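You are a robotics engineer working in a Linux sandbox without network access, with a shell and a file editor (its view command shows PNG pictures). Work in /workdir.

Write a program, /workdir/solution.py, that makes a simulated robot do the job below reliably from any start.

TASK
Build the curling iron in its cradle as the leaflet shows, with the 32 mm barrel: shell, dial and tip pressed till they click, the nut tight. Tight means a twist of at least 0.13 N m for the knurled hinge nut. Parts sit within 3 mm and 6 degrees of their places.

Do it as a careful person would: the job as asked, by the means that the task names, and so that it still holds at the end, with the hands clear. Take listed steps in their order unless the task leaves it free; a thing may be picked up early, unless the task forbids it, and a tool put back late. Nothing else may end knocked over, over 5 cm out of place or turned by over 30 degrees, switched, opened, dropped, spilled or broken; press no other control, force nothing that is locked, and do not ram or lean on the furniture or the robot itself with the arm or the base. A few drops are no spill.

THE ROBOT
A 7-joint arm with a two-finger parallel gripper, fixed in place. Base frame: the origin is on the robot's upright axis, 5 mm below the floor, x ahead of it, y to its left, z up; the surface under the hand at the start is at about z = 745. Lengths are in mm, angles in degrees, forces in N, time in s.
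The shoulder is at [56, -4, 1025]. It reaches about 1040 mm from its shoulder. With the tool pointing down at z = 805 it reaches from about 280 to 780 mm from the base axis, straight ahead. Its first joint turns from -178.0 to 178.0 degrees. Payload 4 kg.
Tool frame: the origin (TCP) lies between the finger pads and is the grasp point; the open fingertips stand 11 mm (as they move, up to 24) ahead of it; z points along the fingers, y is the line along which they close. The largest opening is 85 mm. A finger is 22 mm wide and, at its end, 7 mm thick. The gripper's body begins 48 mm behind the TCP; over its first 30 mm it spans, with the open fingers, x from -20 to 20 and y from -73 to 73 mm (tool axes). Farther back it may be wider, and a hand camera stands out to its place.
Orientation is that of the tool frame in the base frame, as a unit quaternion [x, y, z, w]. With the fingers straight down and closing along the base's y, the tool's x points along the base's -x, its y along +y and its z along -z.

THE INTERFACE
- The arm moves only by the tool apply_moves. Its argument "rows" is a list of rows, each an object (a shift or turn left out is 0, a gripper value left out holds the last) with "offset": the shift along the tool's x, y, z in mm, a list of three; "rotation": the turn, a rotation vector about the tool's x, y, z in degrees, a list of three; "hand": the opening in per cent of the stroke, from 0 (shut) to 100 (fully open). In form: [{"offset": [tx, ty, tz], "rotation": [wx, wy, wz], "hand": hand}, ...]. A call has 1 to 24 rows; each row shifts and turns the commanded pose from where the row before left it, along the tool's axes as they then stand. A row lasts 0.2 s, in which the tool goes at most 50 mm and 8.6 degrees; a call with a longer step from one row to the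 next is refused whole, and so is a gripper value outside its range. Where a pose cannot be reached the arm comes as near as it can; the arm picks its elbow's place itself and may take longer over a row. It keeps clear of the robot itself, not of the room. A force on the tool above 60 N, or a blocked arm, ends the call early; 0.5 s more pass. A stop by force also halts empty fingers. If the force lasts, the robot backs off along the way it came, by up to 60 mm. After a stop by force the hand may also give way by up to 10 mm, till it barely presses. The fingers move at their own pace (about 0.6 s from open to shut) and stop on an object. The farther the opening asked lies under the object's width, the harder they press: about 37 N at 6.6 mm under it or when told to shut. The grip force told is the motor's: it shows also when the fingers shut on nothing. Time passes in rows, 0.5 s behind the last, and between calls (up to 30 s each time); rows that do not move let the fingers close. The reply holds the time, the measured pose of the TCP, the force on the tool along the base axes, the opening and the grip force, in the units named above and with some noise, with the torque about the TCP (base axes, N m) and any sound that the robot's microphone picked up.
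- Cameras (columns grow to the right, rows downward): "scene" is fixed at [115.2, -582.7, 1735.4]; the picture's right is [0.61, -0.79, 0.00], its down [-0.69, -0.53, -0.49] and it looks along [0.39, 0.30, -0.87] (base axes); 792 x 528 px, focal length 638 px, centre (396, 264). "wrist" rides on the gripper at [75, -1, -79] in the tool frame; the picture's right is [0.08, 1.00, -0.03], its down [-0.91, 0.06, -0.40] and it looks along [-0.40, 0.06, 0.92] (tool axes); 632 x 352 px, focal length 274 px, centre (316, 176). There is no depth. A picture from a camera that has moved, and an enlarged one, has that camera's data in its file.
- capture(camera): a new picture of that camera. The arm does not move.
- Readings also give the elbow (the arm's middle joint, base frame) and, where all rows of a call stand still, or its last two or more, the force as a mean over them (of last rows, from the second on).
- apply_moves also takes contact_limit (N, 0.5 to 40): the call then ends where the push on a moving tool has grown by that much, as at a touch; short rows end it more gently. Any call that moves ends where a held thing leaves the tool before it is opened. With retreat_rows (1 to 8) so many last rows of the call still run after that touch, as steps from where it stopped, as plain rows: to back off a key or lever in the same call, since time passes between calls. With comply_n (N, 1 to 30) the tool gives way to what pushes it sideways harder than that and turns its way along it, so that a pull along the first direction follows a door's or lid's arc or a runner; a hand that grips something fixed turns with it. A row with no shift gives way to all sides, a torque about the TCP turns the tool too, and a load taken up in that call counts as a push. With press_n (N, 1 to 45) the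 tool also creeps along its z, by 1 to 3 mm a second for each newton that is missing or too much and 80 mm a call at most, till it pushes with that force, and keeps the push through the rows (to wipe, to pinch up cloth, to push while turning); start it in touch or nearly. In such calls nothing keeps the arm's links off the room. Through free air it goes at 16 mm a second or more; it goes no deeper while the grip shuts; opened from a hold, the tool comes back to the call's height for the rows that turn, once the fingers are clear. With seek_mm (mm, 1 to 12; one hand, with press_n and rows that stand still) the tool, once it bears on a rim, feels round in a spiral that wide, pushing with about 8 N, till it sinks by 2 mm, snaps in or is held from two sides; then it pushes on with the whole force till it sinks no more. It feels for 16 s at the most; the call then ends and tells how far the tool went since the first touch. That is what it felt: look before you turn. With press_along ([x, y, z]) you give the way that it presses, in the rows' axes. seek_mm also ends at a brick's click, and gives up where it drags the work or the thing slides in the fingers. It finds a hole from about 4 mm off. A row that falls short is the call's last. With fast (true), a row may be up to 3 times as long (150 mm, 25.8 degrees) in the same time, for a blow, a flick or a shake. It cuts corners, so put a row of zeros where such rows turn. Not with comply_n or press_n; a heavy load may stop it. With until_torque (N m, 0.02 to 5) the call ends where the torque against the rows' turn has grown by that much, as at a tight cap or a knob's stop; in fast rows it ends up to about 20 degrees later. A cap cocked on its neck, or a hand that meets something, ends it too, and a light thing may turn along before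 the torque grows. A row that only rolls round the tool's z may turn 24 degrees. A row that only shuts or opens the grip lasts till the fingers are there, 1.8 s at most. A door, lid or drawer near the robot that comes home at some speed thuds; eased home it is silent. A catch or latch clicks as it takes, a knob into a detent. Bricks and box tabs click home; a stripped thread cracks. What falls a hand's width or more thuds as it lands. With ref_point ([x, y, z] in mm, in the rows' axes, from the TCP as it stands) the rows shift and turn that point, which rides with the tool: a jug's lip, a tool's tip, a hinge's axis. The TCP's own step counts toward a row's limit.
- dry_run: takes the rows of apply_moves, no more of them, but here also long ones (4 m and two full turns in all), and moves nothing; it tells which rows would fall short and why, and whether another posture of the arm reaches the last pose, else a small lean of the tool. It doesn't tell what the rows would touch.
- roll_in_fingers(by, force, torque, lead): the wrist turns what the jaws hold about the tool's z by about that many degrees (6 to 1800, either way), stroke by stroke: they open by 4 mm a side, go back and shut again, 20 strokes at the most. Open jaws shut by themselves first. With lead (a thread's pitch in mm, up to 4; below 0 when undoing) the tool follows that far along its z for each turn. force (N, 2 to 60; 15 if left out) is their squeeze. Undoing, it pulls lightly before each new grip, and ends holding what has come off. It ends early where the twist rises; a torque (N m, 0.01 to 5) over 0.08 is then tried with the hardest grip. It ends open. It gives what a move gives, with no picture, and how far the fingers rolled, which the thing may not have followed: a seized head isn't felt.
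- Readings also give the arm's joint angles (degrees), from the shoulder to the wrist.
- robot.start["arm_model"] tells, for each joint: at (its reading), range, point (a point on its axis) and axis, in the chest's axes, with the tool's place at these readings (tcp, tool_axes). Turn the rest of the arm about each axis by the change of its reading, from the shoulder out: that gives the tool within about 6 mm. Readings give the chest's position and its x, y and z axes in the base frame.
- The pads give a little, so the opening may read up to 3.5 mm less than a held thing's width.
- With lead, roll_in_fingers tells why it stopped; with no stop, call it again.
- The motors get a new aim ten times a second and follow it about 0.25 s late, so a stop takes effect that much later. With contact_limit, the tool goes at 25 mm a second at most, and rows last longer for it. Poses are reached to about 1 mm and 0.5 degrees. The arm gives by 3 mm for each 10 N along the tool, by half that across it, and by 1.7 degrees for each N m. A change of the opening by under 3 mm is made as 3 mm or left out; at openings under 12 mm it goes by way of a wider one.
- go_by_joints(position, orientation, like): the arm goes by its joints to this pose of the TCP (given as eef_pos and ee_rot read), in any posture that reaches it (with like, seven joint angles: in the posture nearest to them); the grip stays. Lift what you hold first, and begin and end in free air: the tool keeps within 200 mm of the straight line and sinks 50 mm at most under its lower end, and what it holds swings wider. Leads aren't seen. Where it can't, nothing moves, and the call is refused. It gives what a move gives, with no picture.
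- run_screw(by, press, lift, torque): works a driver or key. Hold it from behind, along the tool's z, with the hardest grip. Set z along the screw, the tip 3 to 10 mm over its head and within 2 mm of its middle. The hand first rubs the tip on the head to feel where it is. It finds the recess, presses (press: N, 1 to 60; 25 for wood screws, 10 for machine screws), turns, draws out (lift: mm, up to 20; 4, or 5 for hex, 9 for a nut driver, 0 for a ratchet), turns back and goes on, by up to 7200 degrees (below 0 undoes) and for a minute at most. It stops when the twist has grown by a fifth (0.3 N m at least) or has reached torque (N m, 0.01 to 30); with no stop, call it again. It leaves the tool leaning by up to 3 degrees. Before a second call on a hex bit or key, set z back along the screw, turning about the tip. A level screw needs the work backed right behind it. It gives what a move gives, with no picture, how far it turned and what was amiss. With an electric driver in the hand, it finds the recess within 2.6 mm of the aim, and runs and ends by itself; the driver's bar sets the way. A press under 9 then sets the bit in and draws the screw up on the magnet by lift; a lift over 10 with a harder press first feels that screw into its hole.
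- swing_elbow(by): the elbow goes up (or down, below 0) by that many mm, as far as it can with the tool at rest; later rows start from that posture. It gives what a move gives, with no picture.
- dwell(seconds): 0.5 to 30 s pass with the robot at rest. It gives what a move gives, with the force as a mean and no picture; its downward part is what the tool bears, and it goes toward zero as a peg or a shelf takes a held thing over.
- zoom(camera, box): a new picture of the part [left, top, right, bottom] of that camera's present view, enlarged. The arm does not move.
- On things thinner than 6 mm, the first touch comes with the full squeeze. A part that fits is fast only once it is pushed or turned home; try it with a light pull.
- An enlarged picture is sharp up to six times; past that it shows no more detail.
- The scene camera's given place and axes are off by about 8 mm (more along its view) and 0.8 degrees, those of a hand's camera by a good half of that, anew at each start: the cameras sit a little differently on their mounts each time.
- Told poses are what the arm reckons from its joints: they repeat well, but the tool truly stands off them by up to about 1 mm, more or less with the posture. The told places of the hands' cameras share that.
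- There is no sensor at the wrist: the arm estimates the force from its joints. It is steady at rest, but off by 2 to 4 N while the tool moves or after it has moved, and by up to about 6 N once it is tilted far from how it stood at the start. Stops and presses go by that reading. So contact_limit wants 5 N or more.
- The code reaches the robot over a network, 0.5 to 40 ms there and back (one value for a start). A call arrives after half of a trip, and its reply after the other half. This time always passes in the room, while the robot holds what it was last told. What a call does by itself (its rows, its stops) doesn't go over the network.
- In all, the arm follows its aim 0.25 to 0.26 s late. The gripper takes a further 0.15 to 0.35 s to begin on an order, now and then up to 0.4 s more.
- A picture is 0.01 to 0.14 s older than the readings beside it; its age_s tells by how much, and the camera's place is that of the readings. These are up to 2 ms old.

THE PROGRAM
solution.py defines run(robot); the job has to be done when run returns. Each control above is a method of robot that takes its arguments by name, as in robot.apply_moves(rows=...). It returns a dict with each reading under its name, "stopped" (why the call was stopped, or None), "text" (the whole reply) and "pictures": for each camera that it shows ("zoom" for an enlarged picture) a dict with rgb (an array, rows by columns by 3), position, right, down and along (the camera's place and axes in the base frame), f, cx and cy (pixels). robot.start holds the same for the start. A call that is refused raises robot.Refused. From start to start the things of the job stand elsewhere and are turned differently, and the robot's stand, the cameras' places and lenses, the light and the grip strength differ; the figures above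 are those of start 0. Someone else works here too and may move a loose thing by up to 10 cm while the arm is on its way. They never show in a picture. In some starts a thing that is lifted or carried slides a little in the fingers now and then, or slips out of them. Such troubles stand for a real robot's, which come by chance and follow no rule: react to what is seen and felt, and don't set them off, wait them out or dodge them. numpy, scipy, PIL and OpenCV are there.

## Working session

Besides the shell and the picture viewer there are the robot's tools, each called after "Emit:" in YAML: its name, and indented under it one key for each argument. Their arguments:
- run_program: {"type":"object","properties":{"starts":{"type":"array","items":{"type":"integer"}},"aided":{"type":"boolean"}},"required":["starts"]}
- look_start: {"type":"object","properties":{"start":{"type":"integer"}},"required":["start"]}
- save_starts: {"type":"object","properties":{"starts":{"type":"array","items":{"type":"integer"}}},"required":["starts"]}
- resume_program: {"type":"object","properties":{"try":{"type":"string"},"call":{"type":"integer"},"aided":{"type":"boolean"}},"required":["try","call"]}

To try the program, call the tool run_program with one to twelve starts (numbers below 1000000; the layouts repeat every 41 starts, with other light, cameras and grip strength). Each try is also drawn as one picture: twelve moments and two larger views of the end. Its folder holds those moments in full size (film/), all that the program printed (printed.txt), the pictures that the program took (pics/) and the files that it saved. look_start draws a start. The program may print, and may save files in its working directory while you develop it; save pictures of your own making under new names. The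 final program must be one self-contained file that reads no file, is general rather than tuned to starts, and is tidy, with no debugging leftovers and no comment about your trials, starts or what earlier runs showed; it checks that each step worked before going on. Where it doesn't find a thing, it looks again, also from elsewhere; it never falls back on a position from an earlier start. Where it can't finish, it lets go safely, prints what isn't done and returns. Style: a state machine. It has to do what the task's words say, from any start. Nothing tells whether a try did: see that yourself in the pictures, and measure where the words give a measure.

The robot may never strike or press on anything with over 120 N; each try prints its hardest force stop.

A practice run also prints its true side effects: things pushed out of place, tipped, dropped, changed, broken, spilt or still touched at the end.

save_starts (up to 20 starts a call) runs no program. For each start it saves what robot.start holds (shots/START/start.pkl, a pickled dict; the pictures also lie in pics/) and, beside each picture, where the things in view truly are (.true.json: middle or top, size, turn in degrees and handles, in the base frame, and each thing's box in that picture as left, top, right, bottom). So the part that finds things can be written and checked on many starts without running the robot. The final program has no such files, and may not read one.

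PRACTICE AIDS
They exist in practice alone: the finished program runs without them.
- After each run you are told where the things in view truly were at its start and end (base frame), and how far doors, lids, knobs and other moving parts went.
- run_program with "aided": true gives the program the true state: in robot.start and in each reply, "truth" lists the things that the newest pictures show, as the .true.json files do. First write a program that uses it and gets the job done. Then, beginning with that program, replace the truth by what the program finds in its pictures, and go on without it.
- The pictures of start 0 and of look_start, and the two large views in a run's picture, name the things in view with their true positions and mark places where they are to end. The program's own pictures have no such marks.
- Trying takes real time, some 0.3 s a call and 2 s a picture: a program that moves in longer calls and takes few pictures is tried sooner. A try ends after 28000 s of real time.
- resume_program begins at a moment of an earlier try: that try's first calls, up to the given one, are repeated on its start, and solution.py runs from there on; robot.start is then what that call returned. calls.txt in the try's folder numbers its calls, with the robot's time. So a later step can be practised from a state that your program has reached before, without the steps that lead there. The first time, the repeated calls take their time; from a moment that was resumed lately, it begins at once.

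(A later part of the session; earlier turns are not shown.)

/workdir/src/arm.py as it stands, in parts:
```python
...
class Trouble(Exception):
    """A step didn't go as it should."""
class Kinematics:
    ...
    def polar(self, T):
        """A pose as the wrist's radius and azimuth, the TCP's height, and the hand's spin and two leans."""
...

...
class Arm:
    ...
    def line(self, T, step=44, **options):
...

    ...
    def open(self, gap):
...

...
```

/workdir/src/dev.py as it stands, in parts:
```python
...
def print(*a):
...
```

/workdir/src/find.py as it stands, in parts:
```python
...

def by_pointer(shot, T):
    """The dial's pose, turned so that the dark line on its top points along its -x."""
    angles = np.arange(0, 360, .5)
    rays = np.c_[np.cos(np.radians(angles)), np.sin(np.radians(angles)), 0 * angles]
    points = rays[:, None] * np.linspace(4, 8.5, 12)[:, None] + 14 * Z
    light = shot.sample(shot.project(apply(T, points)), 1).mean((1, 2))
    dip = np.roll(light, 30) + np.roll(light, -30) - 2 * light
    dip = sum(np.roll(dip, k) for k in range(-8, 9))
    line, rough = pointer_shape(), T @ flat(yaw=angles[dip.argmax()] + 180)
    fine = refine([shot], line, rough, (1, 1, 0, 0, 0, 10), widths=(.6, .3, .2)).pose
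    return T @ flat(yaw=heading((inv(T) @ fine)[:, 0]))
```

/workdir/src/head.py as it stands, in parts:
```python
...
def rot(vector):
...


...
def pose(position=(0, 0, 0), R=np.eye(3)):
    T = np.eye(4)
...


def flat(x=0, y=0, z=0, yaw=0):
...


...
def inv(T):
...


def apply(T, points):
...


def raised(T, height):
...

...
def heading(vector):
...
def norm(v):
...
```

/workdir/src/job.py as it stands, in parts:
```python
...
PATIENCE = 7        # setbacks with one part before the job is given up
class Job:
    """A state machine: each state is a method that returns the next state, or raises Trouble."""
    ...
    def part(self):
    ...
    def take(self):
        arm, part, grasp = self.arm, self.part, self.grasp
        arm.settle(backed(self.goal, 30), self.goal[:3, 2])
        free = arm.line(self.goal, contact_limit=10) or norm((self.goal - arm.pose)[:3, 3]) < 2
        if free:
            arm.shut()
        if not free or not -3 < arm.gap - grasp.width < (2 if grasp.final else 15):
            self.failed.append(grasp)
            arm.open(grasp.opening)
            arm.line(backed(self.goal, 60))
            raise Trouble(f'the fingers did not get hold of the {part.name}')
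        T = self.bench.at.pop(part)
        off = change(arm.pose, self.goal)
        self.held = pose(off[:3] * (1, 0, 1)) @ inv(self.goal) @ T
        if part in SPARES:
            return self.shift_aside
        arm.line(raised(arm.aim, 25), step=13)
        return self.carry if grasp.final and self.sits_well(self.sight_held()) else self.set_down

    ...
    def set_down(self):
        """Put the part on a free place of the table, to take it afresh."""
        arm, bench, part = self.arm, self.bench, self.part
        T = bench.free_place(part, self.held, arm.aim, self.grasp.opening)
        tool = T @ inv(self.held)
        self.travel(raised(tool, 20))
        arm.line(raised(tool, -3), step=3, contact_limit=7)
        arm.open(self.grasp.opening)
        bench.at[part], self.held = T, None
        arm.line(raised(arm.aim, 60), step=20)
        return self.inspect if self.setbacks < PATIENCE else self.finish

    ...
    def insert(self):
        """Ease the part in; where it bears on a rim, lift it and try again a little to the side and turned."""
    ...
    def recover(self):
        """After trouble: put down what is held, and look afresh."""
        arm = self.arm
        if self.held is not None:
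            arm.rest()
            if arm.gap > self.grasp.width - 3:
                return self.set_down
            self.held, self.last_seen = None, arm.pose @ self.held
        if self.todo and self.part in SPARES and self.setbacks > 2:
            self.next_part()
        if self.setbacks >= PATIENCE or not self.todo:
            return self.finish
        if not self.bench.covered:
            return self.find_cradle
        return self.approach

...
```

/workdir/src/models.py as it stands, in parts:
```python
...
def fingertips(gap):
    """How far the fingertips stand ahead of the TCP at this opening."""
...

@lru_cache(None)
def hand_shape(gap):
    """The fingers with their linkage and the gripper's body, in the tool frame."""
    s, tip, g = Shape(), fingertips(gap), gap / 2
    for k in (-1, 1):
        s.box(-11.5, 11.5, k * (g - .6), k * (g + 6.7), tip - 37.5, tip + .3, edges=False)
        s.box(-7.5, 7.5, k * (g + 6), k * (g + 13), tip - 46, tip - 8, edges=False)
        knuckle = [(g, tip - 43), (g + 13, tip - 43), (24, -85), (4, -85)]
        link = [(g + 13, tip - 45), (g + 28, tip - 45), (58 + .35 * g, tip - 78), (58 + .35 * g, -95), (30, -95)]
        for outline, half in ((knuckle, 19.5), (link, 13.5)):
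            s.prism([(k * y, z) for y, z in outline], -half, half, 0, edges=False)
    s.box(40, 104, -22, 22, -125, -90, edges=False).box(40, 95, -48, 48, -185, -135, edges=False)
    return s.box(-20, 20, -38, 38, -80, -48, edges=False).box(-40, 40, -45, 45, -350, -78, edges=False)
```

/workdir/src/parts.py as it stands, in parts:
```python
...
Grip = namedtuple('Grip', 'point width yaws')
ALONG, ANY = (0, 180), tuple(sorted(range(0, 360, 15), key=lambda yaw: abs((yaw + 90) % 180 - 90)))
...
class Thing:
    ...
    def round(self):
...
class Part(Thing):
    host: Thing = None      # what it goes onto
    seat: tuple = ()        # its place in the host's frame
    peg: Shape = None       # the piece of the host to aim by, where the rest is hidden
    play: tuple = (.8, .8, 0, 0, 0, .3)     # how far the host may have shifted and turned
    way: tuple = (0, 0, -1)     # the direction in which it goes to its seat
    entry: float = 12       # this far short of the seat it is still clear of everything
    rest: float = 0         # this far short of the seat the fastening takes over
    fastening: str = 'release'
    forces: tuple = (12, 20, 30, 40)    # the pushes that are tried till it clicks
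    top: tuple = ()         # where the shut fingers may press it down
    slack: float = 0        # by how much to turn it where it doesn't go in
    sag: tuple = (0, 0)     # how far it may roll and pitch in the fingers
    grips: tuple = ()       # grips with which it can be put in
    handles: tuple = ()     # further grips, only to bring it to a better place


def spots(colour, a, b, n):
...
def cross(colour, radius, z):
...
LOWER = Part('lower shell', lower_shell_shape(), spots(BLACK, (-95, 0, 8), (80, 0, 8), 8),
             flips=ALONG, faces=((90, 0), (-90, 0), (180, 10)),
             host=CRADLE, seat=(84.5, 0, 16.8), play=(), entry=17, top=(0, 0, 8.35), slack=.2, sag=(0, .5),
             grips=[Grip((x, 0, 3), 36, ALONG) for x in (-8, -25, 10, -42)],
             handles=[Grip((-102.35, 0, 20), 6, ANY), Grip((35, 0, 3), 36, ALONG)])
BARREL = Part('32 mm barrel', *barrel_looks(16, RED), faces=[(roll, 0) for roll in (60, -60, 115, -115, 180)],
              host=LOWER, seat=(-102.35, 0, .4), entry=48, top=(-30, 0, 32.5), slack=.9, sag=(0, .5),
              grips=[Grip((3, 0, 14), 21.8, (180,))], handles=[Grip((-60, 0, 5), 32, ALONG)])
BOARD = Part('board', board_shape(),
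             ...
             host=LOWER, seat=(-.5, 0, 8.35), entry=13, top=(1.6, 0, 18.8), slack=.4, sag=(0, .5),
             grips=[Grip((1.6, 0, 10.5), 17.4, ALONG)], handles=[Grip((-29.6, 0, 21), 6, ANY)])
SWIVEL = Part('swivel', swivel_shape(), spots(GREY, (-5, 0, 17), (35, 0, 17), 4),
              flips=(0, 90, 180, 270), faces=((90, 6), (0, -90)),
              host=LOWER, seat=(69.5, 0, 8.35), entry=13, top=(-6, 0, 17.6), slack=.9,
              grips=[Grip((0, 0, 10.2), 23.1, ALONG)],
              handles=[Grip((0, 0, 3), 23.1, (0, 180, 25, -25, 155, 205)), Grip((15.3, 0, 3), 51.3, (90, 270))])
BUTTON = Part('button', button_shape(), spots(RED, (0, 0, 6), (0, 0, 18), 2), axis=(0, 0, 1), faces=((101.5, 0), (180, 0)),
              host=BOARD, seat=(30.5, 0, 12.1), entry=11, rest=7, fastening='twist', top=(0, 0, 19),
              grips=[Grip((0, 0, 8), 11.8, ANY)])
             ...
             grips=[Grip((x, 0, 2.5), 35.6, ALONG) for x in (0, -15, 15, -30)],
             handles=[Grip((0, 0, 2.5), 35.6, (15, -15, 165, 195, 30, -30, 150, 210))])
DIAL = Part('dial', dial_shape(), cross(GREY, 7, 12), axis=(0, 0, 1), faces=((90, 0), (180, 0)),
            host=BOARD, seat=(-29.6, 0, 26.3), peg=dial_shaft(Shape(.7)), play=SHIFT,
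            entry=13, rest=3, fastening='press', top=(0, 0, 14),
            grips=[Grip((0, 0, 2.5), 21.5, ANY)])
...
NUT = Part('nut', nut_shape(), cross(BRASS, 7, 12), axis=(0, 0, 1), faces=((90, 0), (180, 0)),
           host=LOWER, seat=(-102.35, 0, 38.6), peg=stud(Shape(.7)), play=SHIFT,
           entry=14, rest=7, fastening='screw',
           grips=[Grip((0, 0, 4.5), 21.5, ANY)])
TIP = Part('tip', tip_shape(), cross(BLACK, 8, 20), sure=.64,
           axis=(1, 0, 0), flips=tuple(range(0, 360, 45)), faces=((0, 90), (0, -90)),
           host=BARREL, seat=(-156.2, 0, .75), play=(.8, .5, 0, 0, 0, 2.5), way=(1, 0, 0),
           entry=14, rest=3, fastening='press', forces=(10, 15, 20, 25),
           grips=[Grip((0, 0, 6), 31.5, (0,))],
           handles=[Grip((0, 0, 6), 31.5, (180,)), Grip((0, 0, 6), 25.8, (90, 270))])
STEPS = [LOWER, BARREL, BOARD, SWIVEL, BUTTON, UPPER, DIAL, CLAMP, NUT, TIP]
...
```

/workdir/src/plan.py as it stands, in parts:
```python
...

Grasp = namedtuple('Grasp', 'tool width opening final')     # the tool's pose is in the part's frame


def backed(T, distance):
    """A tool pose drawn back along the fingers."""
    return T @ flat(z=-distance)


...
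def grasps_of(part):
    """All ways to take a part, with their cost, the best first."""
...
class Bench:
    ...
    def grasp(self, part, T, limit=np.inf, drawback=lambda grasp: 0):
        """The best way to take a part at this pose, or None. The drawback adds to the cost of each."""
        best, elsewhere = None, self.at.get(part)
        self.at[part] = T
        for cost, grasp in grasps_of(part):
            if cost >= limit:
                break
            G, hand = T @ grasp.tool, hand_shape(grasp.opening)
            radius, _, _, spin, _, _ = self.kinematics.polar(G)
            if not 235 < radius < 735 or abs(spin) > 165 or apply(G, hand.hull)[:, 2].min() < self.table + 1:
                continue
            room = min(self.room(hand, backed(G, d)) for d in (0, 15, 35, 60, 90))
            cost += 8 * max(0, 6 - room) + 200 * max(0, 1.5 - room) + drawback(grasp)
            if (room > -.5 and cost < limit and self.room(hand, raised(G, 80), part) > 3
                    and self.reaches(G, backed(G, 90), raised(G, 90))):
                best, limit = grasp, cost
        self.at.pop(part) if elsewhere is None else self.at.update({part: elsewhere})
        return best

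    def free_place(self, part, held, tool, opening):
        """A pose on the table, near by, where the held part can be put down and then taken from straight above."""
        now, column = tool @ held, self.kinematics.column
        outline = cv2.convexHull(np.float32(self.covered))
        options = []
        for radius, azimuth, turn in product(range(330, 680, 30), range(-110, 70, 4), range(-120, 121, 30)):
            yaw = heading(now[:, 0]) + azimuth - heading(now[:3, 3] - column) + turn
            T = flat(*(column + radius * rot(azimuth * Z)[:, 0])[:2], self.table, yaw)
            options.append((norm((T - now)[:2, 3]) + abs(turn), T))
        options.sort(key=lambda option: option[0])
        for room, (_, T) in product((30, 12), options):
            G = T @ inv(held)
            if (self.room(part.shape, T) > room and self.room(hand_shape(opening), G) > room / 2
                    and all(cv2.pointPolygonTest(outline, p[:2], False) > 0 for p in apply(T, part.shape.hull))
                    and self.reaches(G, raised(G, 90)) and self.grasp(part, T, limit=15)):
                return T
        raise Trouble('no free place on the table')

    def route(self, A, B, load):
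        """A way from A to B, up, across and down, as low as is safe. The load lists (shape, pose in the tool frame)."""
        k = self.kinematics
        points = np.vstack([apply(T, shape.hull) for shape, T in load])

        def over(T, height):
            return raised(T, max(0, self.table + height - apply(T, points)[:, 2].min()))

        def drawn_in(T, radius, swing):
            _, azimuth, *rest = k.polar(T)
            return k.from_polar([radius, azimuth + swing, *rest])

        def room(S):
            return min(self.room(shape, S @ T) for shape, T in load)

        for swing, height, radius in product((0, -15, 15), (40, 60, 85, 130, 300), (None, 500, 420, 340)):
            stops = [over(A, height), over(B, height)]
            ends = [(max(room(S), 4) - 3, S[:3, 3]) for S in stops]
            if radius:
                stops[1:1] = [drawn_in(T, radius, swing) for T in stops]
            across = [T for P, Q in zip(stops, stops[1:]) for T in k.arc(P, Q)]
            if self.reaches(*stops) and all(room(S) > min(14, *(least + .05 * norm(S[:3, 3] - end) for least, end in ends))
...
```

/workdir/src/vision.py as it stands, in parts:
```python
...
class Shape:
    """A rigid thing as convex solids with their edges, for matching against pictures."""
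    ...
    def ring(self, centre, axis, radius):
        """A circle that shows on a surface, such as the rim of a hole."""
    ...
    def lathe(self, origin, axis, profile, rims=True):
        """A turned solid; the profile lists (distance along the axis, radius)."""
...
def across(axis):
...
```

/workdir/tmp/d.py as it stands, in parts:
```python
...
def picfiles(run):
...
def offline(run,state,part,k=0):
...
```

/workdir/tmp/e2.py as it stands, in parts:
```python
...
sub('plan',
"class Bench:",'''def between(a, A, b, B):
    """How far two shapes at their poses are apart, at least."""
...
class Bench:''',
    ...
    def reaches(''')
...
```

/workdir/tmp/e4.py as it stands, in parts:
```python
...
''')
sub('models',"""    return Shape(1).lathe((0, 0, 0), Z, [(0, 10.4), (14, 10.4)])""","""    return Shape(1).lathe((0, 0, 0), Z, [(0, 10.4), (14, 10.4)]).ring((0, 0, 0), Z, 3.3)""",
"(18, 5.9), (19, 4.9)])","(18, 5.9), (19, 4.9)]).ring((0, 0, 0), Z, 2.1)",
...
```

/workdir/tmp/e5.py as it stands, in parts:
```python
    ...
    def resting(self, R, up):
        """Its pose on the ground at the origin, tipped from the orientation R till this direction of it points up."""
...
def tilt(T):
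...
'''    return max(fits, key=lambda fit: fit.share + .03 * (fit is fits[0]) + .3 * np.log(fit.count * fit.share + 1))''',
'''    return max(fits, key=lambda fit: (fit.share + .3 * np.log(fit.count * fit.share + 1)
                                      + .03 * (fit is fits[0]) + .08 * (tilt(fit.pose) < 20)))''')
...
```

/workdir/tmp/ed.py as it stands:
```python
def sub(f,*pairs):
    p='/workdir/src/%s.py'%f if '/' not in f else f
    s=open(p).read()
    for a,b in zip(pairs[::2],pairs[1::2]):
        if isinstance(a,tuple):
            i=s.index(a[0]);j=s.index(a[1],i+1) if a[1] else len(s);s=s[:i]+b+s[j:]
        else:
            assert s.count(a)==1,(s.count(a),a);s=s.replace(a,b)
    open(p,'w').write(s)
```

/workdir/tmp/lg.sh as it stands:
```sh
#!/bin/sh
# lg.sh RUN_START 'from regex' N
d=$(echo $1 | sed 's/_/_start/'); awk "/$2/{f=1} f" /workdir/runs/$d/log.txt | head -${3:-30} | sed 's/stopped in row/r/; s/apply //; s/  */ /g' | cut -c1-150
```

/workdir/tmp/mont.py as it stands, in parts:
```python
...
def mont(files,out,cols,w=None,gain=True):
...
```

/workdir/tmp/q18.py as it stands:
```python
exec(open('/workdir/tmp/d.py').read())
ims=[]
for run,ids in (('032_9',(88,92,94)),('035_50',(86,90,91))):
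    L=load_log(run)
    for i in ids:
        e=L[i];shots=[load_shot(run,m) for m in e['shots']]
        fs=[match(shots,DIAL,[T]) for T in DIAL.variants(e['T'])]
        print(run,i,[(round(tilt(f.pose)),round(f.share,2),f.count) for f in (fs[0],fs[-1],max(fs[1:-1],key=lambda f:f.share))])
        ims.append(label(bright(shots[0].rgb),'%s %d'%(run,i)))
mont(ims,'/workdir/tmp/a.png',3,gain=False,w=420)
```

View /workdir/tmp/a.png

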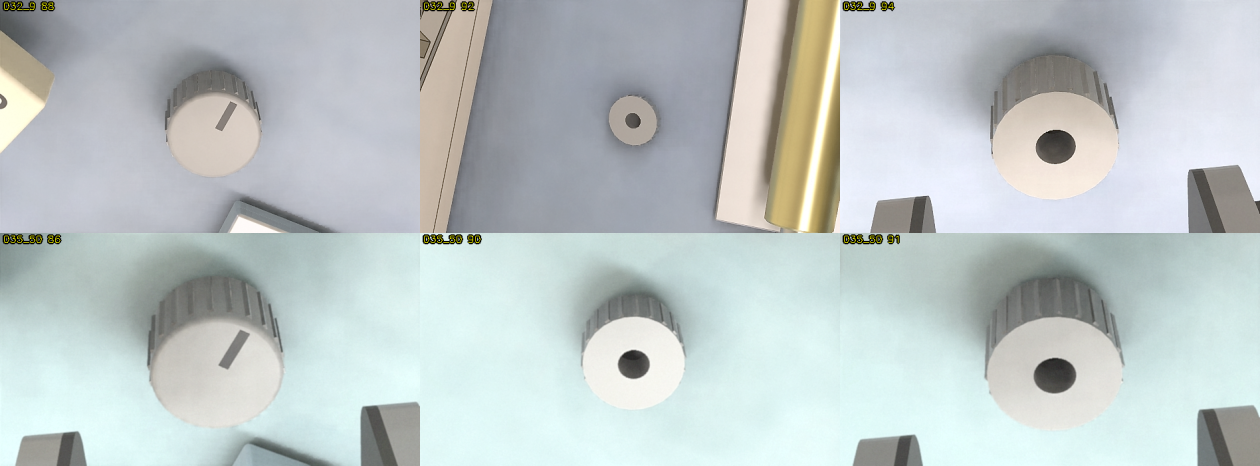

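```bash
cd /workdir && cat > tmp/e6.py <<'E'
import sys; sys.path.insert(0,'/workdir/tmp')
from ed import sub
sub('find',('    return max(fits, key=lambda fit: (fit.share','def by_pointer'),'''    return max(fits, key=lambda fit: .3 * np.log(fit.count * fit.share + 1)
               - (1 - fit.share) * (1 + .15 * (fit is not fits[0]) + .35 * (tilt(fit.pose) > 20)))


''')
sub('models','''    return Shape(1).lathe((0, 0, 0), Z, [(0, 10.4), (14, 10.4)]).ring((0, 0, 0), Z, 3.3)''',
'''    return Shape(1).lathe((0, 0, 0), Z, [(0, 10.4), (14, 10.4)]).ring((0, 0, 0), Z, 3.2).ring((0, 0, 0), Z, 3.4)''')
sub('plan',('Grasp = namedtuple','def backed'),'''# A grasp, in the part's frame: the tool's pose, the fingers' gap on the part and before it, whether the part
# can be put in with it, and the direction that is to point up when it is put back on the table.
Grasp = namedtuple('Grasp', 'tool width opening final lands', defaults=(False, Z))


''','''def between(a''','''@lru_cache(None)
def turning_grasps(part, up):
    """Ways to take a part that lies with this direction up, so that it can be put down nearer to upright."""
    up, hull, options = np.array(up) / norm(up), part.shape.hull, []
    axes = [np.cross(up, Z)] if up[2] > -.9 else [X, -X]
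    if abs(up @ part.axis) > .9:
        axes = [rot(yaw * up) @ across(up)[0] for yaw in range(0, 360, 30)]
    for axis, side in product(axes, (1, -1)):
        axis = axis / norm(axis)
        short = np.ptp(hull @ axis) < 70
        leans = ((50, 80), (40, 75), (55, 75), (30, 80), (20, 75), (35, 75)) if short else ((0, 45), (20, 42))
        for lean, turn in (*leans, (0, 0)):
            back, lands = rot(lean * axis) @ up, rot(turn * axis) @ up
            closing = side * (axis if short else np.cross(axis, back))
            width, middle = np.ptp(hull @ closing), (hull @ closing).min() + np.ptp(hull @ closing) / 2
            R = np.c_[np.cross(back, closing), closing, -back]
            corners = np.array(list(product((-11, 11), (-width / 2 - 11, width / 2 + 11), [0]))) @ R.T
            floors = [(hull @ way).min() - (corners @ way).min() + spare for way, spare in ((up, 1.5), (lands, .5))]
            if short and turn:
                ends = np.linalg.solve([closing, up, lands], [middle, *floors])
            else:
                ends = max((np.linalg.solve([closing, R[:, 0], way], [middle, R[:, 0] @ hull.mean(0), floor])
                            for way, floor in zip((up, lands), floors)), key=lambda point: point @ back)
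            tool = backed(pose(ends, R), fingertips(width))
            options.append((100 * (not turn), Grasp(tool, width, round(width + 8), lands=lands)))
    return sorted(options, key=lambda option: option[0])


def between(a''')
E
python3 tmp/e6.py; python3 tmp/q18.py
```

```text
032_9 88 [(0, np.float64(0.98), 127), (180, np.float64(0.79), 169), (90, np.float64(0.64), 169)]
032_9 92 [(0, np.float64(1.0), 100), (180, np.float64(1.0), 140), (90, np.float64(0.73), 149)]
032_9 94 [(0, np.float64(1.0), 127), (180, np.float64(0.99), 169), (90, np.float64(0.65), 151)]
035_50 86 [(0, np.float64(0.98), 128), (180, np.float64(0.76), 168), (90, np.float64(0.71), 170)]
035_50 90 [(0, np.float64(0.97), 127), (180, np.float64(0.99), 168), (90, np.float64(0.53), 148)]
035_50 91 [(0, np.float64(0.99), 127), (180, np.float64(1.0), 168), (90, np.float64(0.65), 151)]
```

```bash
cd /workdir && cat > tmp/e7.py <<'E'
import sys; sys.path.insert(0,'/workdir/tmp')
from ed import sub
sub('plan',('def turning_grasps','def between(a'),'''def turning_grasps(part, up):
    """Ways to take a part that lies with this direction up, so that it can be put down nearer to upright.

    The hand leans to one side as it takes the part and to the other as it lets go, with its fingertips just
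    clear of the table both times. The last resort is not to turn the part, only to bring it to a better place.
    """
    up, hull, options = np.array(up) / norm(up), part.shape.hull, []
    axes = [np.cross(up, Z) / norm(up[:2])] if up[2] > -.9 else [X, -X]
    if abs(up @ part.axis) > .9:
        axes = [rot(yaw * up) @ across(up)[0] for yaw in range(0, 360, 30)]
    swings = ((0, 45), (20, 42)) if part.waist else ((40, 75), (35, 75), (50, 80), (30, 80), (55, 75), (20, 75))
    for (rank, (lean, turn)), axis, side in product(enumerate((*swings, (0, 0))), axes, (1, -1)):
        back, lands = rot(lean * axis) @ up, rot(turn * axis) @ up
        closing = side * (np.cross(axis, back) if part.waist else axis)
        R = np.c_[np.cross(back, closing), closing, -back]
        middle, width = part.waist or ((hull.min(0) + hull.max(0)) / 2, np.ptp(hull @ closing))
        opening = round(width + (8 if part.waist else 14))
        corners = np.array(list(product((-11, 11), (-opening / 2 - 7, opening / 2 + 7), [0]))) @ R.T + middle
        ways = np.array([up, lands])
        spare = (corners @ ways.T).min(0) - (hull @ ways.T).min(0) - (2, .5)
        if part.waist or not turn:
            shift = back * min(spare / (ways @ back))
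        else:
            shift = np.linalg.pinv(ways) @ spare
        grasp = Grasp(backed(pose(middle - shift, R), fingertips(width)), width, opening, lands=lands)
        options.append((2 * rank + 100 * (not turn) + 2 * max(0, -shift @ back), grasp))
    return sorted(options, key=lambda option: option[0])


''','''        for cost, grasp in grasps_of(part):
''','''        for cost, grasp in grasps_of(part) if tilt(T) < 20 else turning_grasps(part, tuple(T[2, :3].round(2))):
''',('    def free_place(','    def route('),'''    def free_place(self, part, held, tool, grasp):
        """A pose on the table, near by, where the held part can be put down and then taken in a better way."""
        now, column = tool @ held, self.kinematics.column
        outline = cv2.convexHull(np.float32(self.covered))
        upright = grasp.lands[2] > .6
        put = part.resting(now[:3, :3], grasp.lands)
        rest = part.resting(put[:3, :3], Z) if upright else put
        options = []
        for radius, azimuth, turn in product(range(330, 680, 30), range(-110, 70, 4), range(-150, 151, 30)):
            yaw = azimuth - heading(now[:3, 3] - column) + turn
            place = flat(*(column + radius * rot(azimuth * Z)[:, 0])[:2], self.table, yaw)
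            options.append((norm((place @ put - now)[:2, 3]) + abs(turn), place))
        options.sort(key=lambda option: option[0])
        for room, (_, place) in product((30, 12), options):
            T, G = place @ put, place @ put @ inv(held)
            if (self.room(part.shape, T) > room and self.room(hand_shape(grasp.opening), G) > room / 2
                    and all(cv2.pointPolygonTest(outline, p[:2], False) > 0 for p in apply(T, part.shape.hull))
                    and self.reaches(G, raised(G, 90), backed(G, 60))
                    and self.grasp(part, place @ rest, limit=15 if upright else 60)):
                return T
        raise Trouble('no free place on the table')

''')
sub('parts','''    handles: tuple = ()     # further grips, only to bring it to a better place
''','''    handles: tuple = ()     # further grips, only to bring it to a better place
    waist: tuple = ()       # the middle and the thickness at which a long part is taken when it lies on its side
''','''Grip((35, 0, 3), 36, ALONG)])''','''Grip((35, 0, 3), 36, ALONG)], waist=((-8, 0, 8.5), 17))''',
'''handles=[Grip((-60, 0, 5), 32, ALONG)])''','''handles=[Grip((-60, 0, 5), 32, ALONG)], waist=((-60, 0, 16.5), 32))''',
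'''handles=[Grip((-29.6, 0, 21), 6, ANY)])''','''handles=[Grip((-29.6, 0, 21), 6, ANY)],
             waist=((1.6, 0, 9.4), 18.8))''',
'''150, 210))])''','''150, 210))], waist=((0, 0, 8.5), 17))''')
sub('job','''        if not free or not -3 < arm.gap - grasp.width < (2 if grasp.final else 15):
''','''        under, over = (3, 2) if grasp.final else (grasp.width / 2, 15)
        if not free or not -under < arm.gap - grasp.width < over:
''','if arm.gap > self.grasp.width - 3:','if arm.gap > self.grasp.width / 2:',
'bench.free_place(part, self.held, arm.aim, self.grasp.opening)','bench.free_place(part, self.held, arm.aim, self.grasp)',
'''        bench.at[part], self.held = T, None
        arm.line(raised(arm.aim, 60), step=20)
''','''        self.last_seen, self.held = T, None
        if tilt(T) < 1:
            bench.at[part] = T
        arm.line(backed(arm.aim, 60), step=12)
        self.setbacks += .5
''')
E
python3 tmp/e7.py; cat > tmp/q19.py <<'E'
exec(open('/workdir/tmp/d.py').read())
for p in STEPS:
    for roll,pitch in p.faces:
        R=rot(pitch*Y)@rot(roll*X);T=p.resting(R,R[2]);G=turning_grasps(p,tuple(T[2,:3].round(2)))
        job=offline(sys.argv[1],'approach',p.name);b=job.bench;T=p.middle(b.at[p])@flat(yaw=0 if p.waist else float(sys.argv[2]))@T;b.at[p]=T
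        t=time.time();g=b.grasp(p,T)
        if not g: print(p.name,roll,pitch,len(G),None);continue
        c=[c for c,x in G if x is g][0];tool=T@g.tool;b.at.pop(p)
        try: K=b.free_place(p,inv(g.tool),raised(tool,25),g);s='%s tilt %.0f low %.1f'%(b.kinematics.polar(K@g.tool).round(),tilt(K),apply(K@g.tool,hand_shape(g.opening).hull)[:,2].min()-b.table)
        except Trouble as e: s=e
        print(p.name,roll,pitch,len(G),'c%.0f w%.0f'%(c,g.width),apply(g.tool,(0,0,fingertips(g.width))).round(1),b.kinematics.polar(tool).round(),s,'%.1fs'%(time.time()-t))
E
python3 tmp/q19.py 035_50 40 | sed 's/  */ /g'
```

```text
lower shell 90 0 6 None
lower shell -90 0 6 None
lower shell 180 10 12 None
32 mm barrel 60 0 6 c2 w32 [-60. -3.5 12.4] [ 523. 27. 765. -136. -14. -14.] [ 638. 4. 767. -143. 18. 13.] tilt 18 low 4.0 0.3s
32 mm barrel -60 0 6 c4 w32 [-60. -1.7 17.5] [604. 19. 773. 51. -0. -0.] [431. 33. 768. 37. -36. -27.] tilt 15 low 1.2 6.2s
32 mm barrel 115 0 6 c2 w32 [-60. -6.2 17. ] [ 522. 27. 765. -136. -15. -14.] [ 638. 4. 766. -143. 18. 13.] tilt 73 low 2.8 0.3s
32 mm barrel -115 0 6 c5 w32 [-60. -2.5 15.4] [606. 19. 775. 51. 0. 0.] [ 645. -6. 768. -135. 32. 32.] tilt 70 low 1.2 0.4s
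32 mm barrel 180 0 12 c2 w32 [-60. -2. 22.1] [ 523. 27. 765. -136. -14. -14.] [ 637. 4. 768. -144. 18. 13.] tilt 138 low 4.9 0.3s
board 100 0 6 c0 w19 [ 1.6 -0.1 9.4] [568. -62. 766. -50. 0. -0.] no free place on the table 17.5s
board -100 0 6 c0 w19 [1.6 0.1 9.4] [557. -63. 766. 130. -0. 0.] no free place on the table 17.2s
swivel 90 6 14 c6 w53 [15.7 -3.5 7.8] [611. -14. 757. 6. -3. 30.] [328. 2. 754. 18. 15. -48.] tilt 10 low 2.0 1.2s
swivel 0 -90 14 c2 w23 [-2. 0. 5.6] [511. -38. 760. 119. 30. 17.] [497. 33. 758. 74. -38. 11.] tilt 15 low 1.2 0.8s
button 101.5 0 14 c6 w18 [-0. -0.6 6.3] [656. -41. 761. -9. 5. 30.] [ 446. -5. 757. -106. -48. 14.] tilt 22 low 0.7 0.5s
button 180 0 168 c0 w18 [0.9 0.5 9.9] [ 386. -62. 760. -108. 38. -12.] [ 625. -29. 759. -145. -20. 29.] tilt 105 low 1.0 0.4s
upper shell 90 0 6 c0 w17 [ 0. -6.3 8.5] [659. -52. 768. 114. 0. -0.] [430. -47. 764. 82. -7. -45.] tilt 45 low 0.8 0.2s
upper shell -90 0 6 c0 w17 [0. 6.3 8.5] [659. -52. 768. -66. -0. 0.] [694. -31. 764. -25. -41. 19.] tilt 45 low 0.8 0.3s
upper shell 180 0 12 None
dial 90 0 14 None
dial 180 0 168 c2 w21 [4.1 2.4 5.7] [445. -4. 760. 14. 9. -34.] [665. 9. 758. 7. -5. 40.] tilt 105 low 1.1 0.6sTraceback (most recent call last):
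  File "/workdir/tmp/q19.py", line 5, in <module>
    job=offline(sys.argv[1],'approach',p.name);b=job.bench;T=p.middle(b.at[p])@flat(yaw=0 if p.waist else float(sys.argv[2]))@T;b.at[p]=T
  File "<string>", line 53, in offline
IndexError: list index out of range
```

```bash
cd /workdir && cat > tmp/q20.py <<'E'
exec(open('/workdir/tmp/d.py').read())
job=offline('035_50','approach','lower');b=job.bench;keep=dict(b.at)
b.at={}
for p in STEPS:
    T=flat(500,0,b.table,150)
    print(p.name,[l for l in (1,3,6,10,15,20,30,40,60) if b.grasp(p,T,limit=l)][:1],end='; ')
def why(p,T):
    b.at[p]=T
    for c,g in turning_grasps(p,tuple(T[2,:3].round(2))):
        G=T@g.tool;h=hand_shape(g.opening)
        print('  ',round(c),b.kinematics.polar(G).round(),'%.1f'%(apply(G,h.hull)[:,2].min()-b.table),'self %.1f'%between(h,G,p.shape,T),'%.1f'%min(b.room(h,backed(G,d),p) for d in (0,15,35,60,90)),b.reaches(G,backed(G,90),raised(G,90)))
print()
for p,yaw in ((LOWER,0),(DIAL,40)):
    job=offline('035_50','approach',p.name);b=job.bench
    R=rot(90*X);why(p,p.middle(b.at[p])@flat(yaw=yaw)@p.resting(R,R[2]))
E
python3 tmp/q20.py | sed 's/  */ /g'
```

```text
lower shell [1]; 32 mm barrel [6]; board [1]; swivel [1]; button [3]; upper shell [1]; dial [1]; clamp [10]; nut [1]; tip [1]; 
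 0 [812. -35. 770. -36. -0. 0.] 14.1 self 3.4 60.0 False
 0 [812. -35. 770. 144. 0. -0.] 14.1 self 3.4 22.7 False
 2 [751. -42. 763. -30. 17. -10.] 1.9 self -1.4 60.0 False
 2 [751. -42. 763. 150. 17. -10.] 1.9 self -1.4 60.0 False
 104 [812. -35. 758. -36. -0. 0.] 1.8 self 3.4 60.0 False
 104 [812. -35. 758. 144. 0. -0.] 1.8 self 3.4 22.7 False
 0 [781. -12. 760. 142. 25. 32.] 2.6 self 6.5 -11.3 False
 0 [781. -12. 760. -38. 25. 32.] 2.6 self 6.5 -50.9 False
 2 [764. -11. 760. 141. 22. 27.] 2.7 self 6.5 4.5 False
 2 [764. -11. 760. -39. 22. 27.] 2.7 self 6.5 -33.5 False
 4 [813. -14. 758. 144. 30. 40.] 2.4 self 6.5 -40.1 False
 4 [813. -14. 758. -36. 30. 40.] 2.4 self 6.5 -74.7 False
 6 [746. -10. 760. 140. 19. 23.] 2.8 self 6.5 4.4 False
 6 [746. -10. 760. -40. 19. 23.] 2.8 self 6.5 -19.0 False
 8 [826. -14. 757. 144. 32. 45.] 2.3 self 6.5 -31.7 False
 8 [826. -14. 757. -36. 32. 45.] -8.9 self 6.5 -72.7 False
 10 [707. -7. 760. 137. 14. 15.] 2.9 self 6.5 1.7 False
 10 [707. -7. 760. -43. 14. 15.] 2.9 self 6.5 0.2 False
 112 [628. 0. 758. 130. 0. -0.] 3.2 self 6.5 -0.8 True
 112 [628. 0. 758. -50. -0. 0.] 3.2 self 6.5 -0.8 True
```

```bash
cd /workdir && cat > tmp/e8.py <<'E'
import sys; sys.path.insert(0,'/workdir/tmp')
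from ed import sub
sub('plan',('    swings = ((0, 45)','        back, lands ='),'''    swings, spares = enumerate((*part.swings, (0, 0))), (8,) if part.waist else (14, 6)
    for (rank, (lean, turn)), axis, side, spare in product(swings, axes, (1, -1), spares):
''','opening = round(width + (8 if part.waist else 14))','opening = round(width + spare)',
'        spare = (corners @','        room = (corners @','min(spare / (ways @ back))','min(room / (ways @ back))','pinv(ways) @ spare','pinv(ways) @ room',
'2 * rank + 100 * (not turn) + 2 * max(0, -shift @ back)','2 * rank + 100 * (not turn)','grasp.lands[2] > .6','grasp.lands[2] > .5')
sub('parts','''when it lies on its side
''','''when it lies on its side
    swings: tuple = ((40, 75), (35, 75), (50, 80), (30, 80), (55, 75), (20, 75))    # (lean, turn) to set it upright
''','waist=((-8, 0, 8.5), 17))','\n             waist=((-8, 0, 8.5), 17), swings=[(0, 45)])',
'waist=((-60, 0, 16.5), 32))','\n              waist=((-60, 0, 16.5), 32), swings=[(20, 42)])',
'waist=((1.6, 0, 9.4), 18.8))','waist=((1.6, 0, 9.4), 18.8), swings=[(0, 45)])',
'waist=((0, 0, 8.5), 17))','\n             waist=((0, 0, 8.5), 17), swings=[(0, 45)])')
import re
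p='/workdir/src/parts.py';s=open(p).read();open(p,'w').write(re.sub(r' +\n','\n',s))
E
python3 tmp/e8.py; python3 tmp/q19.py 035_49 100 | sed 's/  */ /g' | cut -c1-150; python3 tmp/res.py 035_50 look_for_part dial
```

```text
lower shell 90 0 4 None
lower shell -90 0 4 None
lower shell 180 10 8 None
32 mm barrel 60 0 4 c0 w32 [-60. -3.5 12.4] [ 519. -7. 773. -128. -12. -16.] [ 680. -18. 775. -137. 16. 15.] tilt 18 low 4.0 6.0s
32 mm barrel -60 0 4 c102 w32 [-60. 12.4 9.4] [610. -13. 765. 59. -0. -0.] [573. -14. 765. 33. -0. -0.] tilt 60 low 2.7 5.7s
32 mm barrel 115 0 4 c0 w32 [-60. -6.2 17. ] [ 518. -7. 773. -128. -12. -16.] [600. -59. 774. -36. -18. 13.] tilt 73 low 2.8 3.8s
32 mm barrel -115 0 4 c102 w32 [-60. 13.7 22.8] [612. -13. 765. 59. 0. 0.] [573. -14. 765. 33. -0. -0.] tilt 115 low 2.7 5.8s
32 mm barrel 180 0 8 c0 w32 [-60. -2. 22.1] [ 519. -7. 773. -128. -12. -16.] [ 649. -23. 776. -137. 16. 15.] tilt 138 low 4.9 6.0s
board 100 0 4 c0 w19 [ 1.6 -0.1 9.4] [525. -80. 775. -62. 0. -0.] [604. -58. 772. -26. -40. 20.] tilt 55 low 0.9 0.4s
board -100 0 4 c0 w19 [1.6 0.1 9.4] [512. -81. 775. 119. -0. 0.] [327. -78. 772. 89. -1. -45.] tilt 55 low 0.9 0.2s
swivel 90 6 28 None
swivel 0 -90 28 None
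button 101.5 0 28 c6 w18 [-0. -0.6 6.3] [520. -12. 768. 22. -11. 28.] [344. -19. 765. 3. 3. -50.] tilt 22 low 0.7 1.2s
button 180 0 336 c0 w18 [-1. 0. 9.9] [320. 14. 768. 86. -40. 3.] [411. -50. 767. 119. 31. 17.] tilt 105 low 1.0 0.3s
upper shell 90 0 4 None
upper shell -90 0 4 None
upper shell 180 0 8 None
dial 90 0 28 c0 w21 [ 0. -1.3 4.6] [617. -0. 768. 10. -7. 39.] [ 411. 20. 767. -100. -34. 6.] tilt 15 low 1.2 0.4s
dial 180 0 336 c0 w21 [-5.8 0. 4.9] [ 407. 24. 768. -104. -39. 10.] [509. -28. 767. -53. 28. 21.] tilt 105 low 1.2 0.2s
nut 90 0 28 c0 w21 [ 0. -1.4 5.8] [ 641. -68. 768. -102. -39. 9.] [ 682. -102. 767. -66. 32. 14.] tilt 15 low 1.2 0.2s
nut 180 0 336 c0 w21 [-5.9 0. 4.9] [425. -90. 768. 10. 7. -39.] [ 682. -102. 767. -67. 32. 14.] tilt 105 low 1.2 0.4s
tip 0 90 336 c0 w31 [ 3.8 -5.6 25.4] [638. 20. 767. -94. -40. 2.] [ 509. -17. 766. -122. 30. -18.] tilt 147 low 1.6 0.7s
tip 0 -90 336 c0 w31 [-3.8 -4.8 7.4] [638. 20. 767. -94. -40. 3.] [ 544. -16. 766. -120. 30. -18.] tilt 33 low 1.6 0.2s
035_start50 448
```

Emit:
resume_program:
  try: "035_start50"
  call: 448
  aided: true

```text
start 50: the program ran to its end; ended at 610 s after 70 calls; force stops 0; side effects: mi dial on the floor; picture: runs/039_start50/film.png
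truly, at the start (base frame, mm): lower handle shell middle [709.0, -463.0, 757.0], turned -71.0 degrees; medium barrel middle [631.0, 194.0, 749.0], turned 71.0 degrees; control board middle [321.0, -497.0, 750.0], turned -113.0 degrees; cord swivel middle [491.0, -129.0, 741.0], turned 41.0 degrees; power button middle [453.0, -303.0, 742.0], turned 65.0 degrees; iron clamp middle [399.0, -141.0, 746.0], turned -104.0 degrees; upper handle shell middle [468.0, -517.0, 741.0], turned 62.0 degrees; heat dial middle [688.0, 0.0, 739.0], turned 163.0 degrees; knurled hinge nut middle [314.0, -339.0, 739.0], turned 96.0 degrees; cool tip middle [526.0, 311.0, 748.0], turned -164.0 degrees; leaflet middle [847.0, -129.0, 865.0], turned -113.0 degrees
truly, at the end (base frame, mm): lower handle shell middle [567.0, -232.0, 774.0], turned -105.0 degrees; medium barrel middle [604.0, -92.0, 767.0], turned -105.0 degrees; power button middle [556.0, -274.0, 779.0], turned 135.0 degrees; iron clamp middle [399.0, -141.0, 746.0], turned -104.0 degrees; upper handle shell middle [564.0, -246.0, 775.0], turned -105.0 degrees; knurled hinge nut middle [314.0, -339.0, 739.0], turned 96.0 degrees; cool tip middle [526.0, 311.0, 748.0], turned -164.0 degrees; thin barrel middle [518.0, 188.0, 747.0], turned 42.0 degrees; thick barrel middle [739.0, 125.0, 752.0], turned 51.0 degrees; leaflet middle [847.0, -129.0, 865.0], turned -113.0 degrees
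498 dial look_for_part: stopped in row 6: the held thing left the tool; the commanded pose is now the measured one
517 dial approach: the dial cannot be reached
518 dial Not in place: dial, clamp, nut, tip.
cpu 4
```

```bash
cd /workdir && tmp/lg.sh 039_50 '.' 50; ls runs/039_start50 runs/039_start50/film; W=420 python3 tmp/v.py 039_50 dial
```

```text
448 t526 cpu0 LOOK_FOR_PART dial 
 #0 locate dial 1 1.00 [ -1.44 -10.51 10.4 44.33 98.57 98.57]
 #1 locate dial 1 0.21 [-5.18 3.65 0. -0. 0. -0. ]
 #2 locate dial 1 0.50 [ 11.14 -0.11 10.4 62.37 -79.09 -79.09]
 498 F [1.2, -0.2, 1.1] gap 0.0 r 6: the held thing left the tool; the commanded pose is now the measured one heard: thud
!! look_for_part: r 6: the held thing left the tool; the commanded pose is now the measured one
498 t588 cpu2 RECOVER dial 
498 t588 cpu2 APPROACH dial 
498 t588 cpu2 LOOK_FOR_PART dial 
 499 F [1.33, -0.02, 1.2] gap 0.0 heard: thud, thud
 #3 locate dial 1 0.46 [-0.49 -0.24 -0. 0. -0. 0. ]
 #4 locate dial 1 0.67 [ 9.96 -3.34 10.4 61.78 -79.85 -79.85]
 #5 locate dial 1 0.69 [-9.92 4.17 10.4 75.52 58.52 58.52]
517 t608 cpu4 APPROACH dial 
!! approach: the dial cannot be reached
517 t608 cpu4 RECOVER dial 
517 t608 cpu4 FINISH dial 
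!! Not in place: dial, clamp, nut, tip.
runs/039_start50:
calls.txt
film
film.png
log.pkl
log.txt
pics
printed.txt
snaps.pkl
solution.py

runs/039_start50/film:
00_521s.png
01_521s.png
02_550s.png
03_550s.png
04_550s.png
05_550s.png
06_580s.png
07_580s.png
08_580s.png
09_580s.png
10_610s.png
11_610s.png
6
```

View /workdir/tmp/a.png

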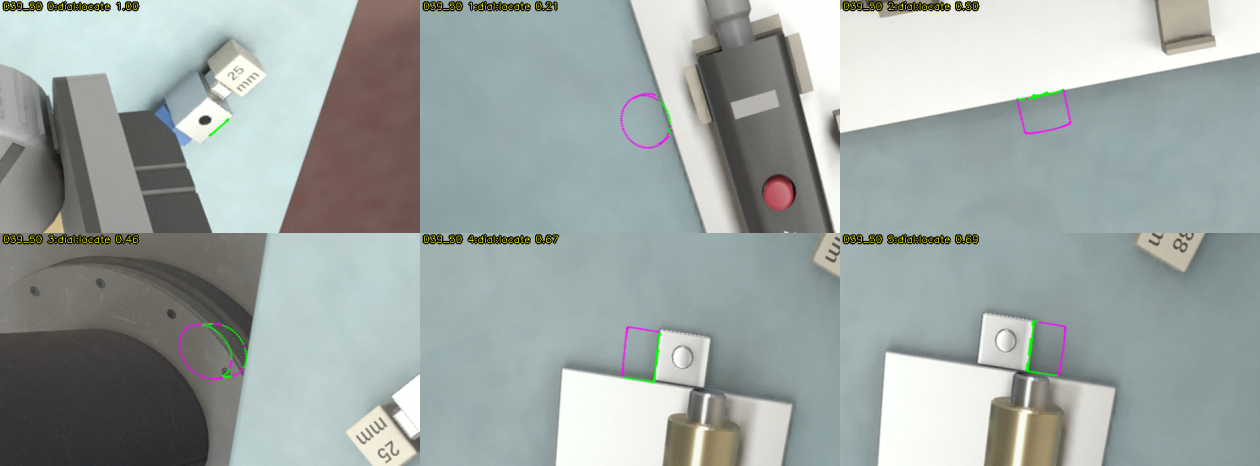

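```bash
cd /workdir && sed -n '444,456p' runs/039_start50/calls.txt; sed -n '444,452p' runs/035_start50/calls.txt; python3 - <<'E'
exec(open('/workdir/tmp/d.py').read())
f,_=picfiles('039_50');print(len(f))
ims=[cv2.imread(x+'.png') for x in (f[0],f[2],f[8])]+[cv2.imread('/workdir/runs/039_start50/film/00_521s.png')]
mont(ims,'/workdir/tmp/a.png',2,gain=False,w=560)
E
```

```text
444 520.3 s apply_moves
445 521.5 s dwell
446 521.5 s zoom
447 525.2 s apply_moves
448 526.4 s dwell
449 527.1 s apply_moves
450 531.5 s apply_moves
451 532.6 s dwell
452 532.6 s capture
453 535.6 s apply_moves
454 536.7 s dwell
455 536.8 s capture
456 538.5 s apply_moves
444 520.3 s apply_moves
445 521.5 s dwell
446 521.5 s zoom
447 523.4 s apply_moves
448 524.5 s dwell
449 525.3 s apply_moves
450 529.6 s apply_moves
451 530.7 s dwell
452 530.8 s capture
21
```

View /workdir/tmp/a.png

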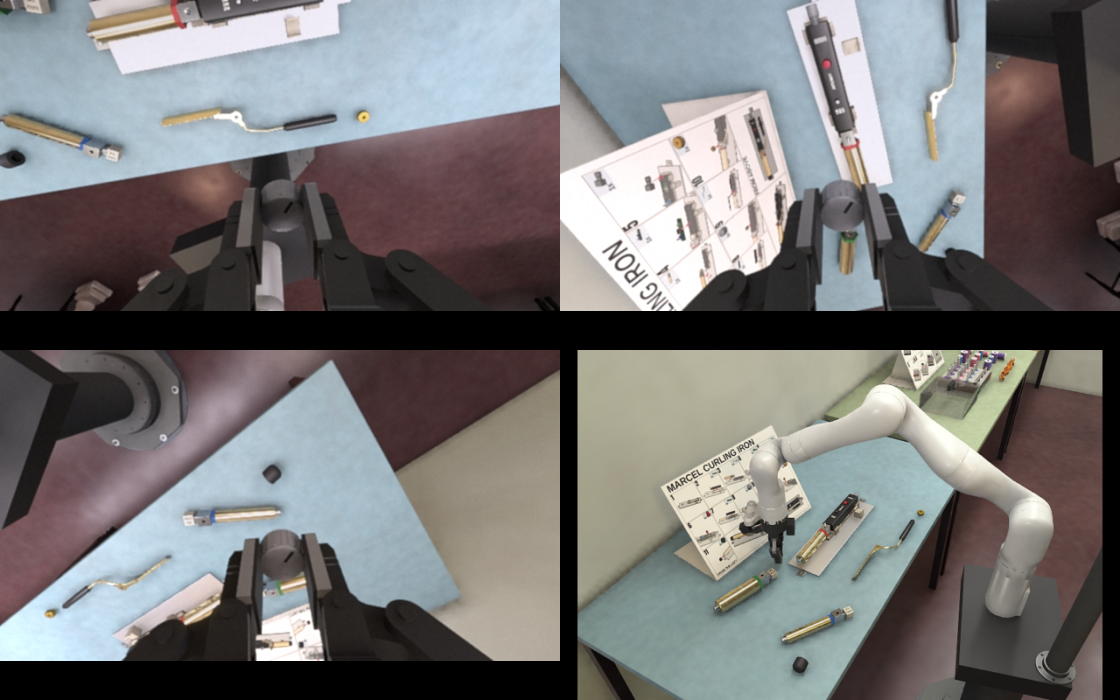

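```bash
cd /workdir && cat > tmp/e9.py <<'E'
import sys; sys.path.insert(0,'/workdir/tmp')
from ed import sub
sub('job',"doubt = .15 * sum(norm((fit.pose - K)[:3, 3]) < 6 for K in self.missed)",
"doubt = .15 * (sum(norm((fit.pose - K)[:3, 3]) < 6 for K in self.missed) + (tilt(fit.pose) > 20))",
'''        if not self.grasp:
''','''        if not self.grasp:
            self.forget_part()
''','''                self.last_seen = bench.at.pop(part)
                self.missed.append(before)
''','''                self.forget_part()
''','''    def run(self):''','''    def forget_part(self):
        self.last_seen = self.bench.at.pop(self.part)
        self.missed.append(self.last_seen)

    def run(self):''')
E
python3 tmp/e9.py; cat > tmp/x20.py <<'E'

# fault injection: tip parts over, let the program set them upright again
PLAN = globals().get('PLAN') or [(DIAL, 2), (NUT, 2), (BUTTON, 2), (TIP, 1), (SWIVEL, 1)]
_tg, _go, _ap = turning_grasps, grasps_of, Job.approach
ST = dict(left=None)
def anti(part, up):
    F = pose(R=rot(180 * X)) if part is not TIP else pose(R=rot(90 * Y))
    class S: hull = apply(F, part.shape.hull)
    fake = Part('fake', S, axis=tuple(F[:3, :3] @ part.axis), waist=part.waist and (apply(F, part.waist[0]), part.waist[1]), swings=[(a, 88) for a, b in part.swings[:3]] if not part.waist else part.swings)
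    return [(c, g._replace(tool=inv(F) @ g.tool, lands=F[:3, :3].T @ g.lands)) for c, g in _tg(fake, tuple(F[:3, :3] @ up))]
_bg = Bench.grasp
def bg(self, part, T, limit=np.inf, **k):
    global turning_grasps, grasps_of
    if ST['left']: turning_grasps, grasps_of = anti, lambda p: anti(p, Z)
    try: return _bg(self, part, T, max(limit, 60) if ST['left'] else limit, **k)
    finally: turning_grasps, grasps_of = _tg, _go
Bench.grasp = bg
def approach(self):
    global PATIENCE; PATIENCE = 6
    if ST['left'] is None:
        if not PLAN: return self.finish
        part, ST['left'] = PLAN.pop(0); self.todo = [part] + [p for p in self.todo if p is not part]; self.setbacks = 0; self.missed = []
    return _ap(self)
_sd = Job.set_down
def set_down(self):
    if ST['left'] and abs(self.grasp.lands @ (self.goal @ inv(self.grasp.tool))[2, :3]) < .98: ST['left'] -= 1
    return _sd(self)
def carry(self):
    print('upright again'); ST['left'] = None
    return self.set_down
Job.approach, Job.set_down, Job.carry, Job.inspect = approach, set_down, carry, approach
E
python3 tmp/res.py 035_49 approach lower 0 tmp/x20.py
```

```text
035_start49 114
```

Emit:
resume_program:
  try: "035_start49"
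  call: 114
  aided: true

```text
start 49: the program ran to its end; ended at 963 s after 593 calls; force stops 0; side effects: none; picture: runs/040_start49/film.png
truly, at the start (base frame, mm): lower handle shell middle [291.0, -833.0, 765.0], turned 175.0 degrees; medium barrel middle [652.0, -142.0, 757.0], turned 46.0 degrees; control board middle [148.0, -510.0, 758.0], turned -142.0 degrees; cord swivel middle [116.0, -711.0, 749.0], turned -92.0 degrees; power button middle [409.0, -134.0, 750.0], turned -87.0 degrees; iron clamp middle [300.0, -317.0, 754.0], turned 49.0 degrees; upper handle shell middle [387.0, -647.0, 749.0], turned -131.0 degrees; heat dial middle [469.0, -41.0, 747.0], turned 109.0 degrees; knurled hinge nut middle [94.0, -630.0, 747.0], turned 97.0 degrees; cool tip middle [717.0, 21.0, 756.0], turned 149.0 degrees; thin barrel middle [547.0, -99.0, 755.0], turned 31.0 degrees; thick barrel middle [715.0, -212.0, 760.0], turned 63.0 degrees
truly, at the end (base frame, mm): lower handle shell middle [291.0, -833.0, 765.0], turned 175.0 degrees; medium barrel middle [652.0, -142.0, 757.0], turned 46.0 degrees; control board middle [148.0, -510.0, 758.0], turned -142.0 degrees; cord swivel middle [116.0, -711.0, 749.0], turned -92.0 degrees; iron clamp middle [300.0, -317.0, 754.0], turned 49.0 degrees; upper handle shell middle [387.0, -647.0, 749.0], turned -131.0 degrees; knurled hinge nut middle [104.0, -629.0, 747.0], turned 91.0 degrees
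221 dial approach: the dial is no longer where it was
310 dial approach: the dial cannot be reached
385 dial upright again
707 nut Not in place: lower shell, 32 mm barrel, board, swivel, button, upper shell, dial, clamp, nut, tip.
cpu 40
```

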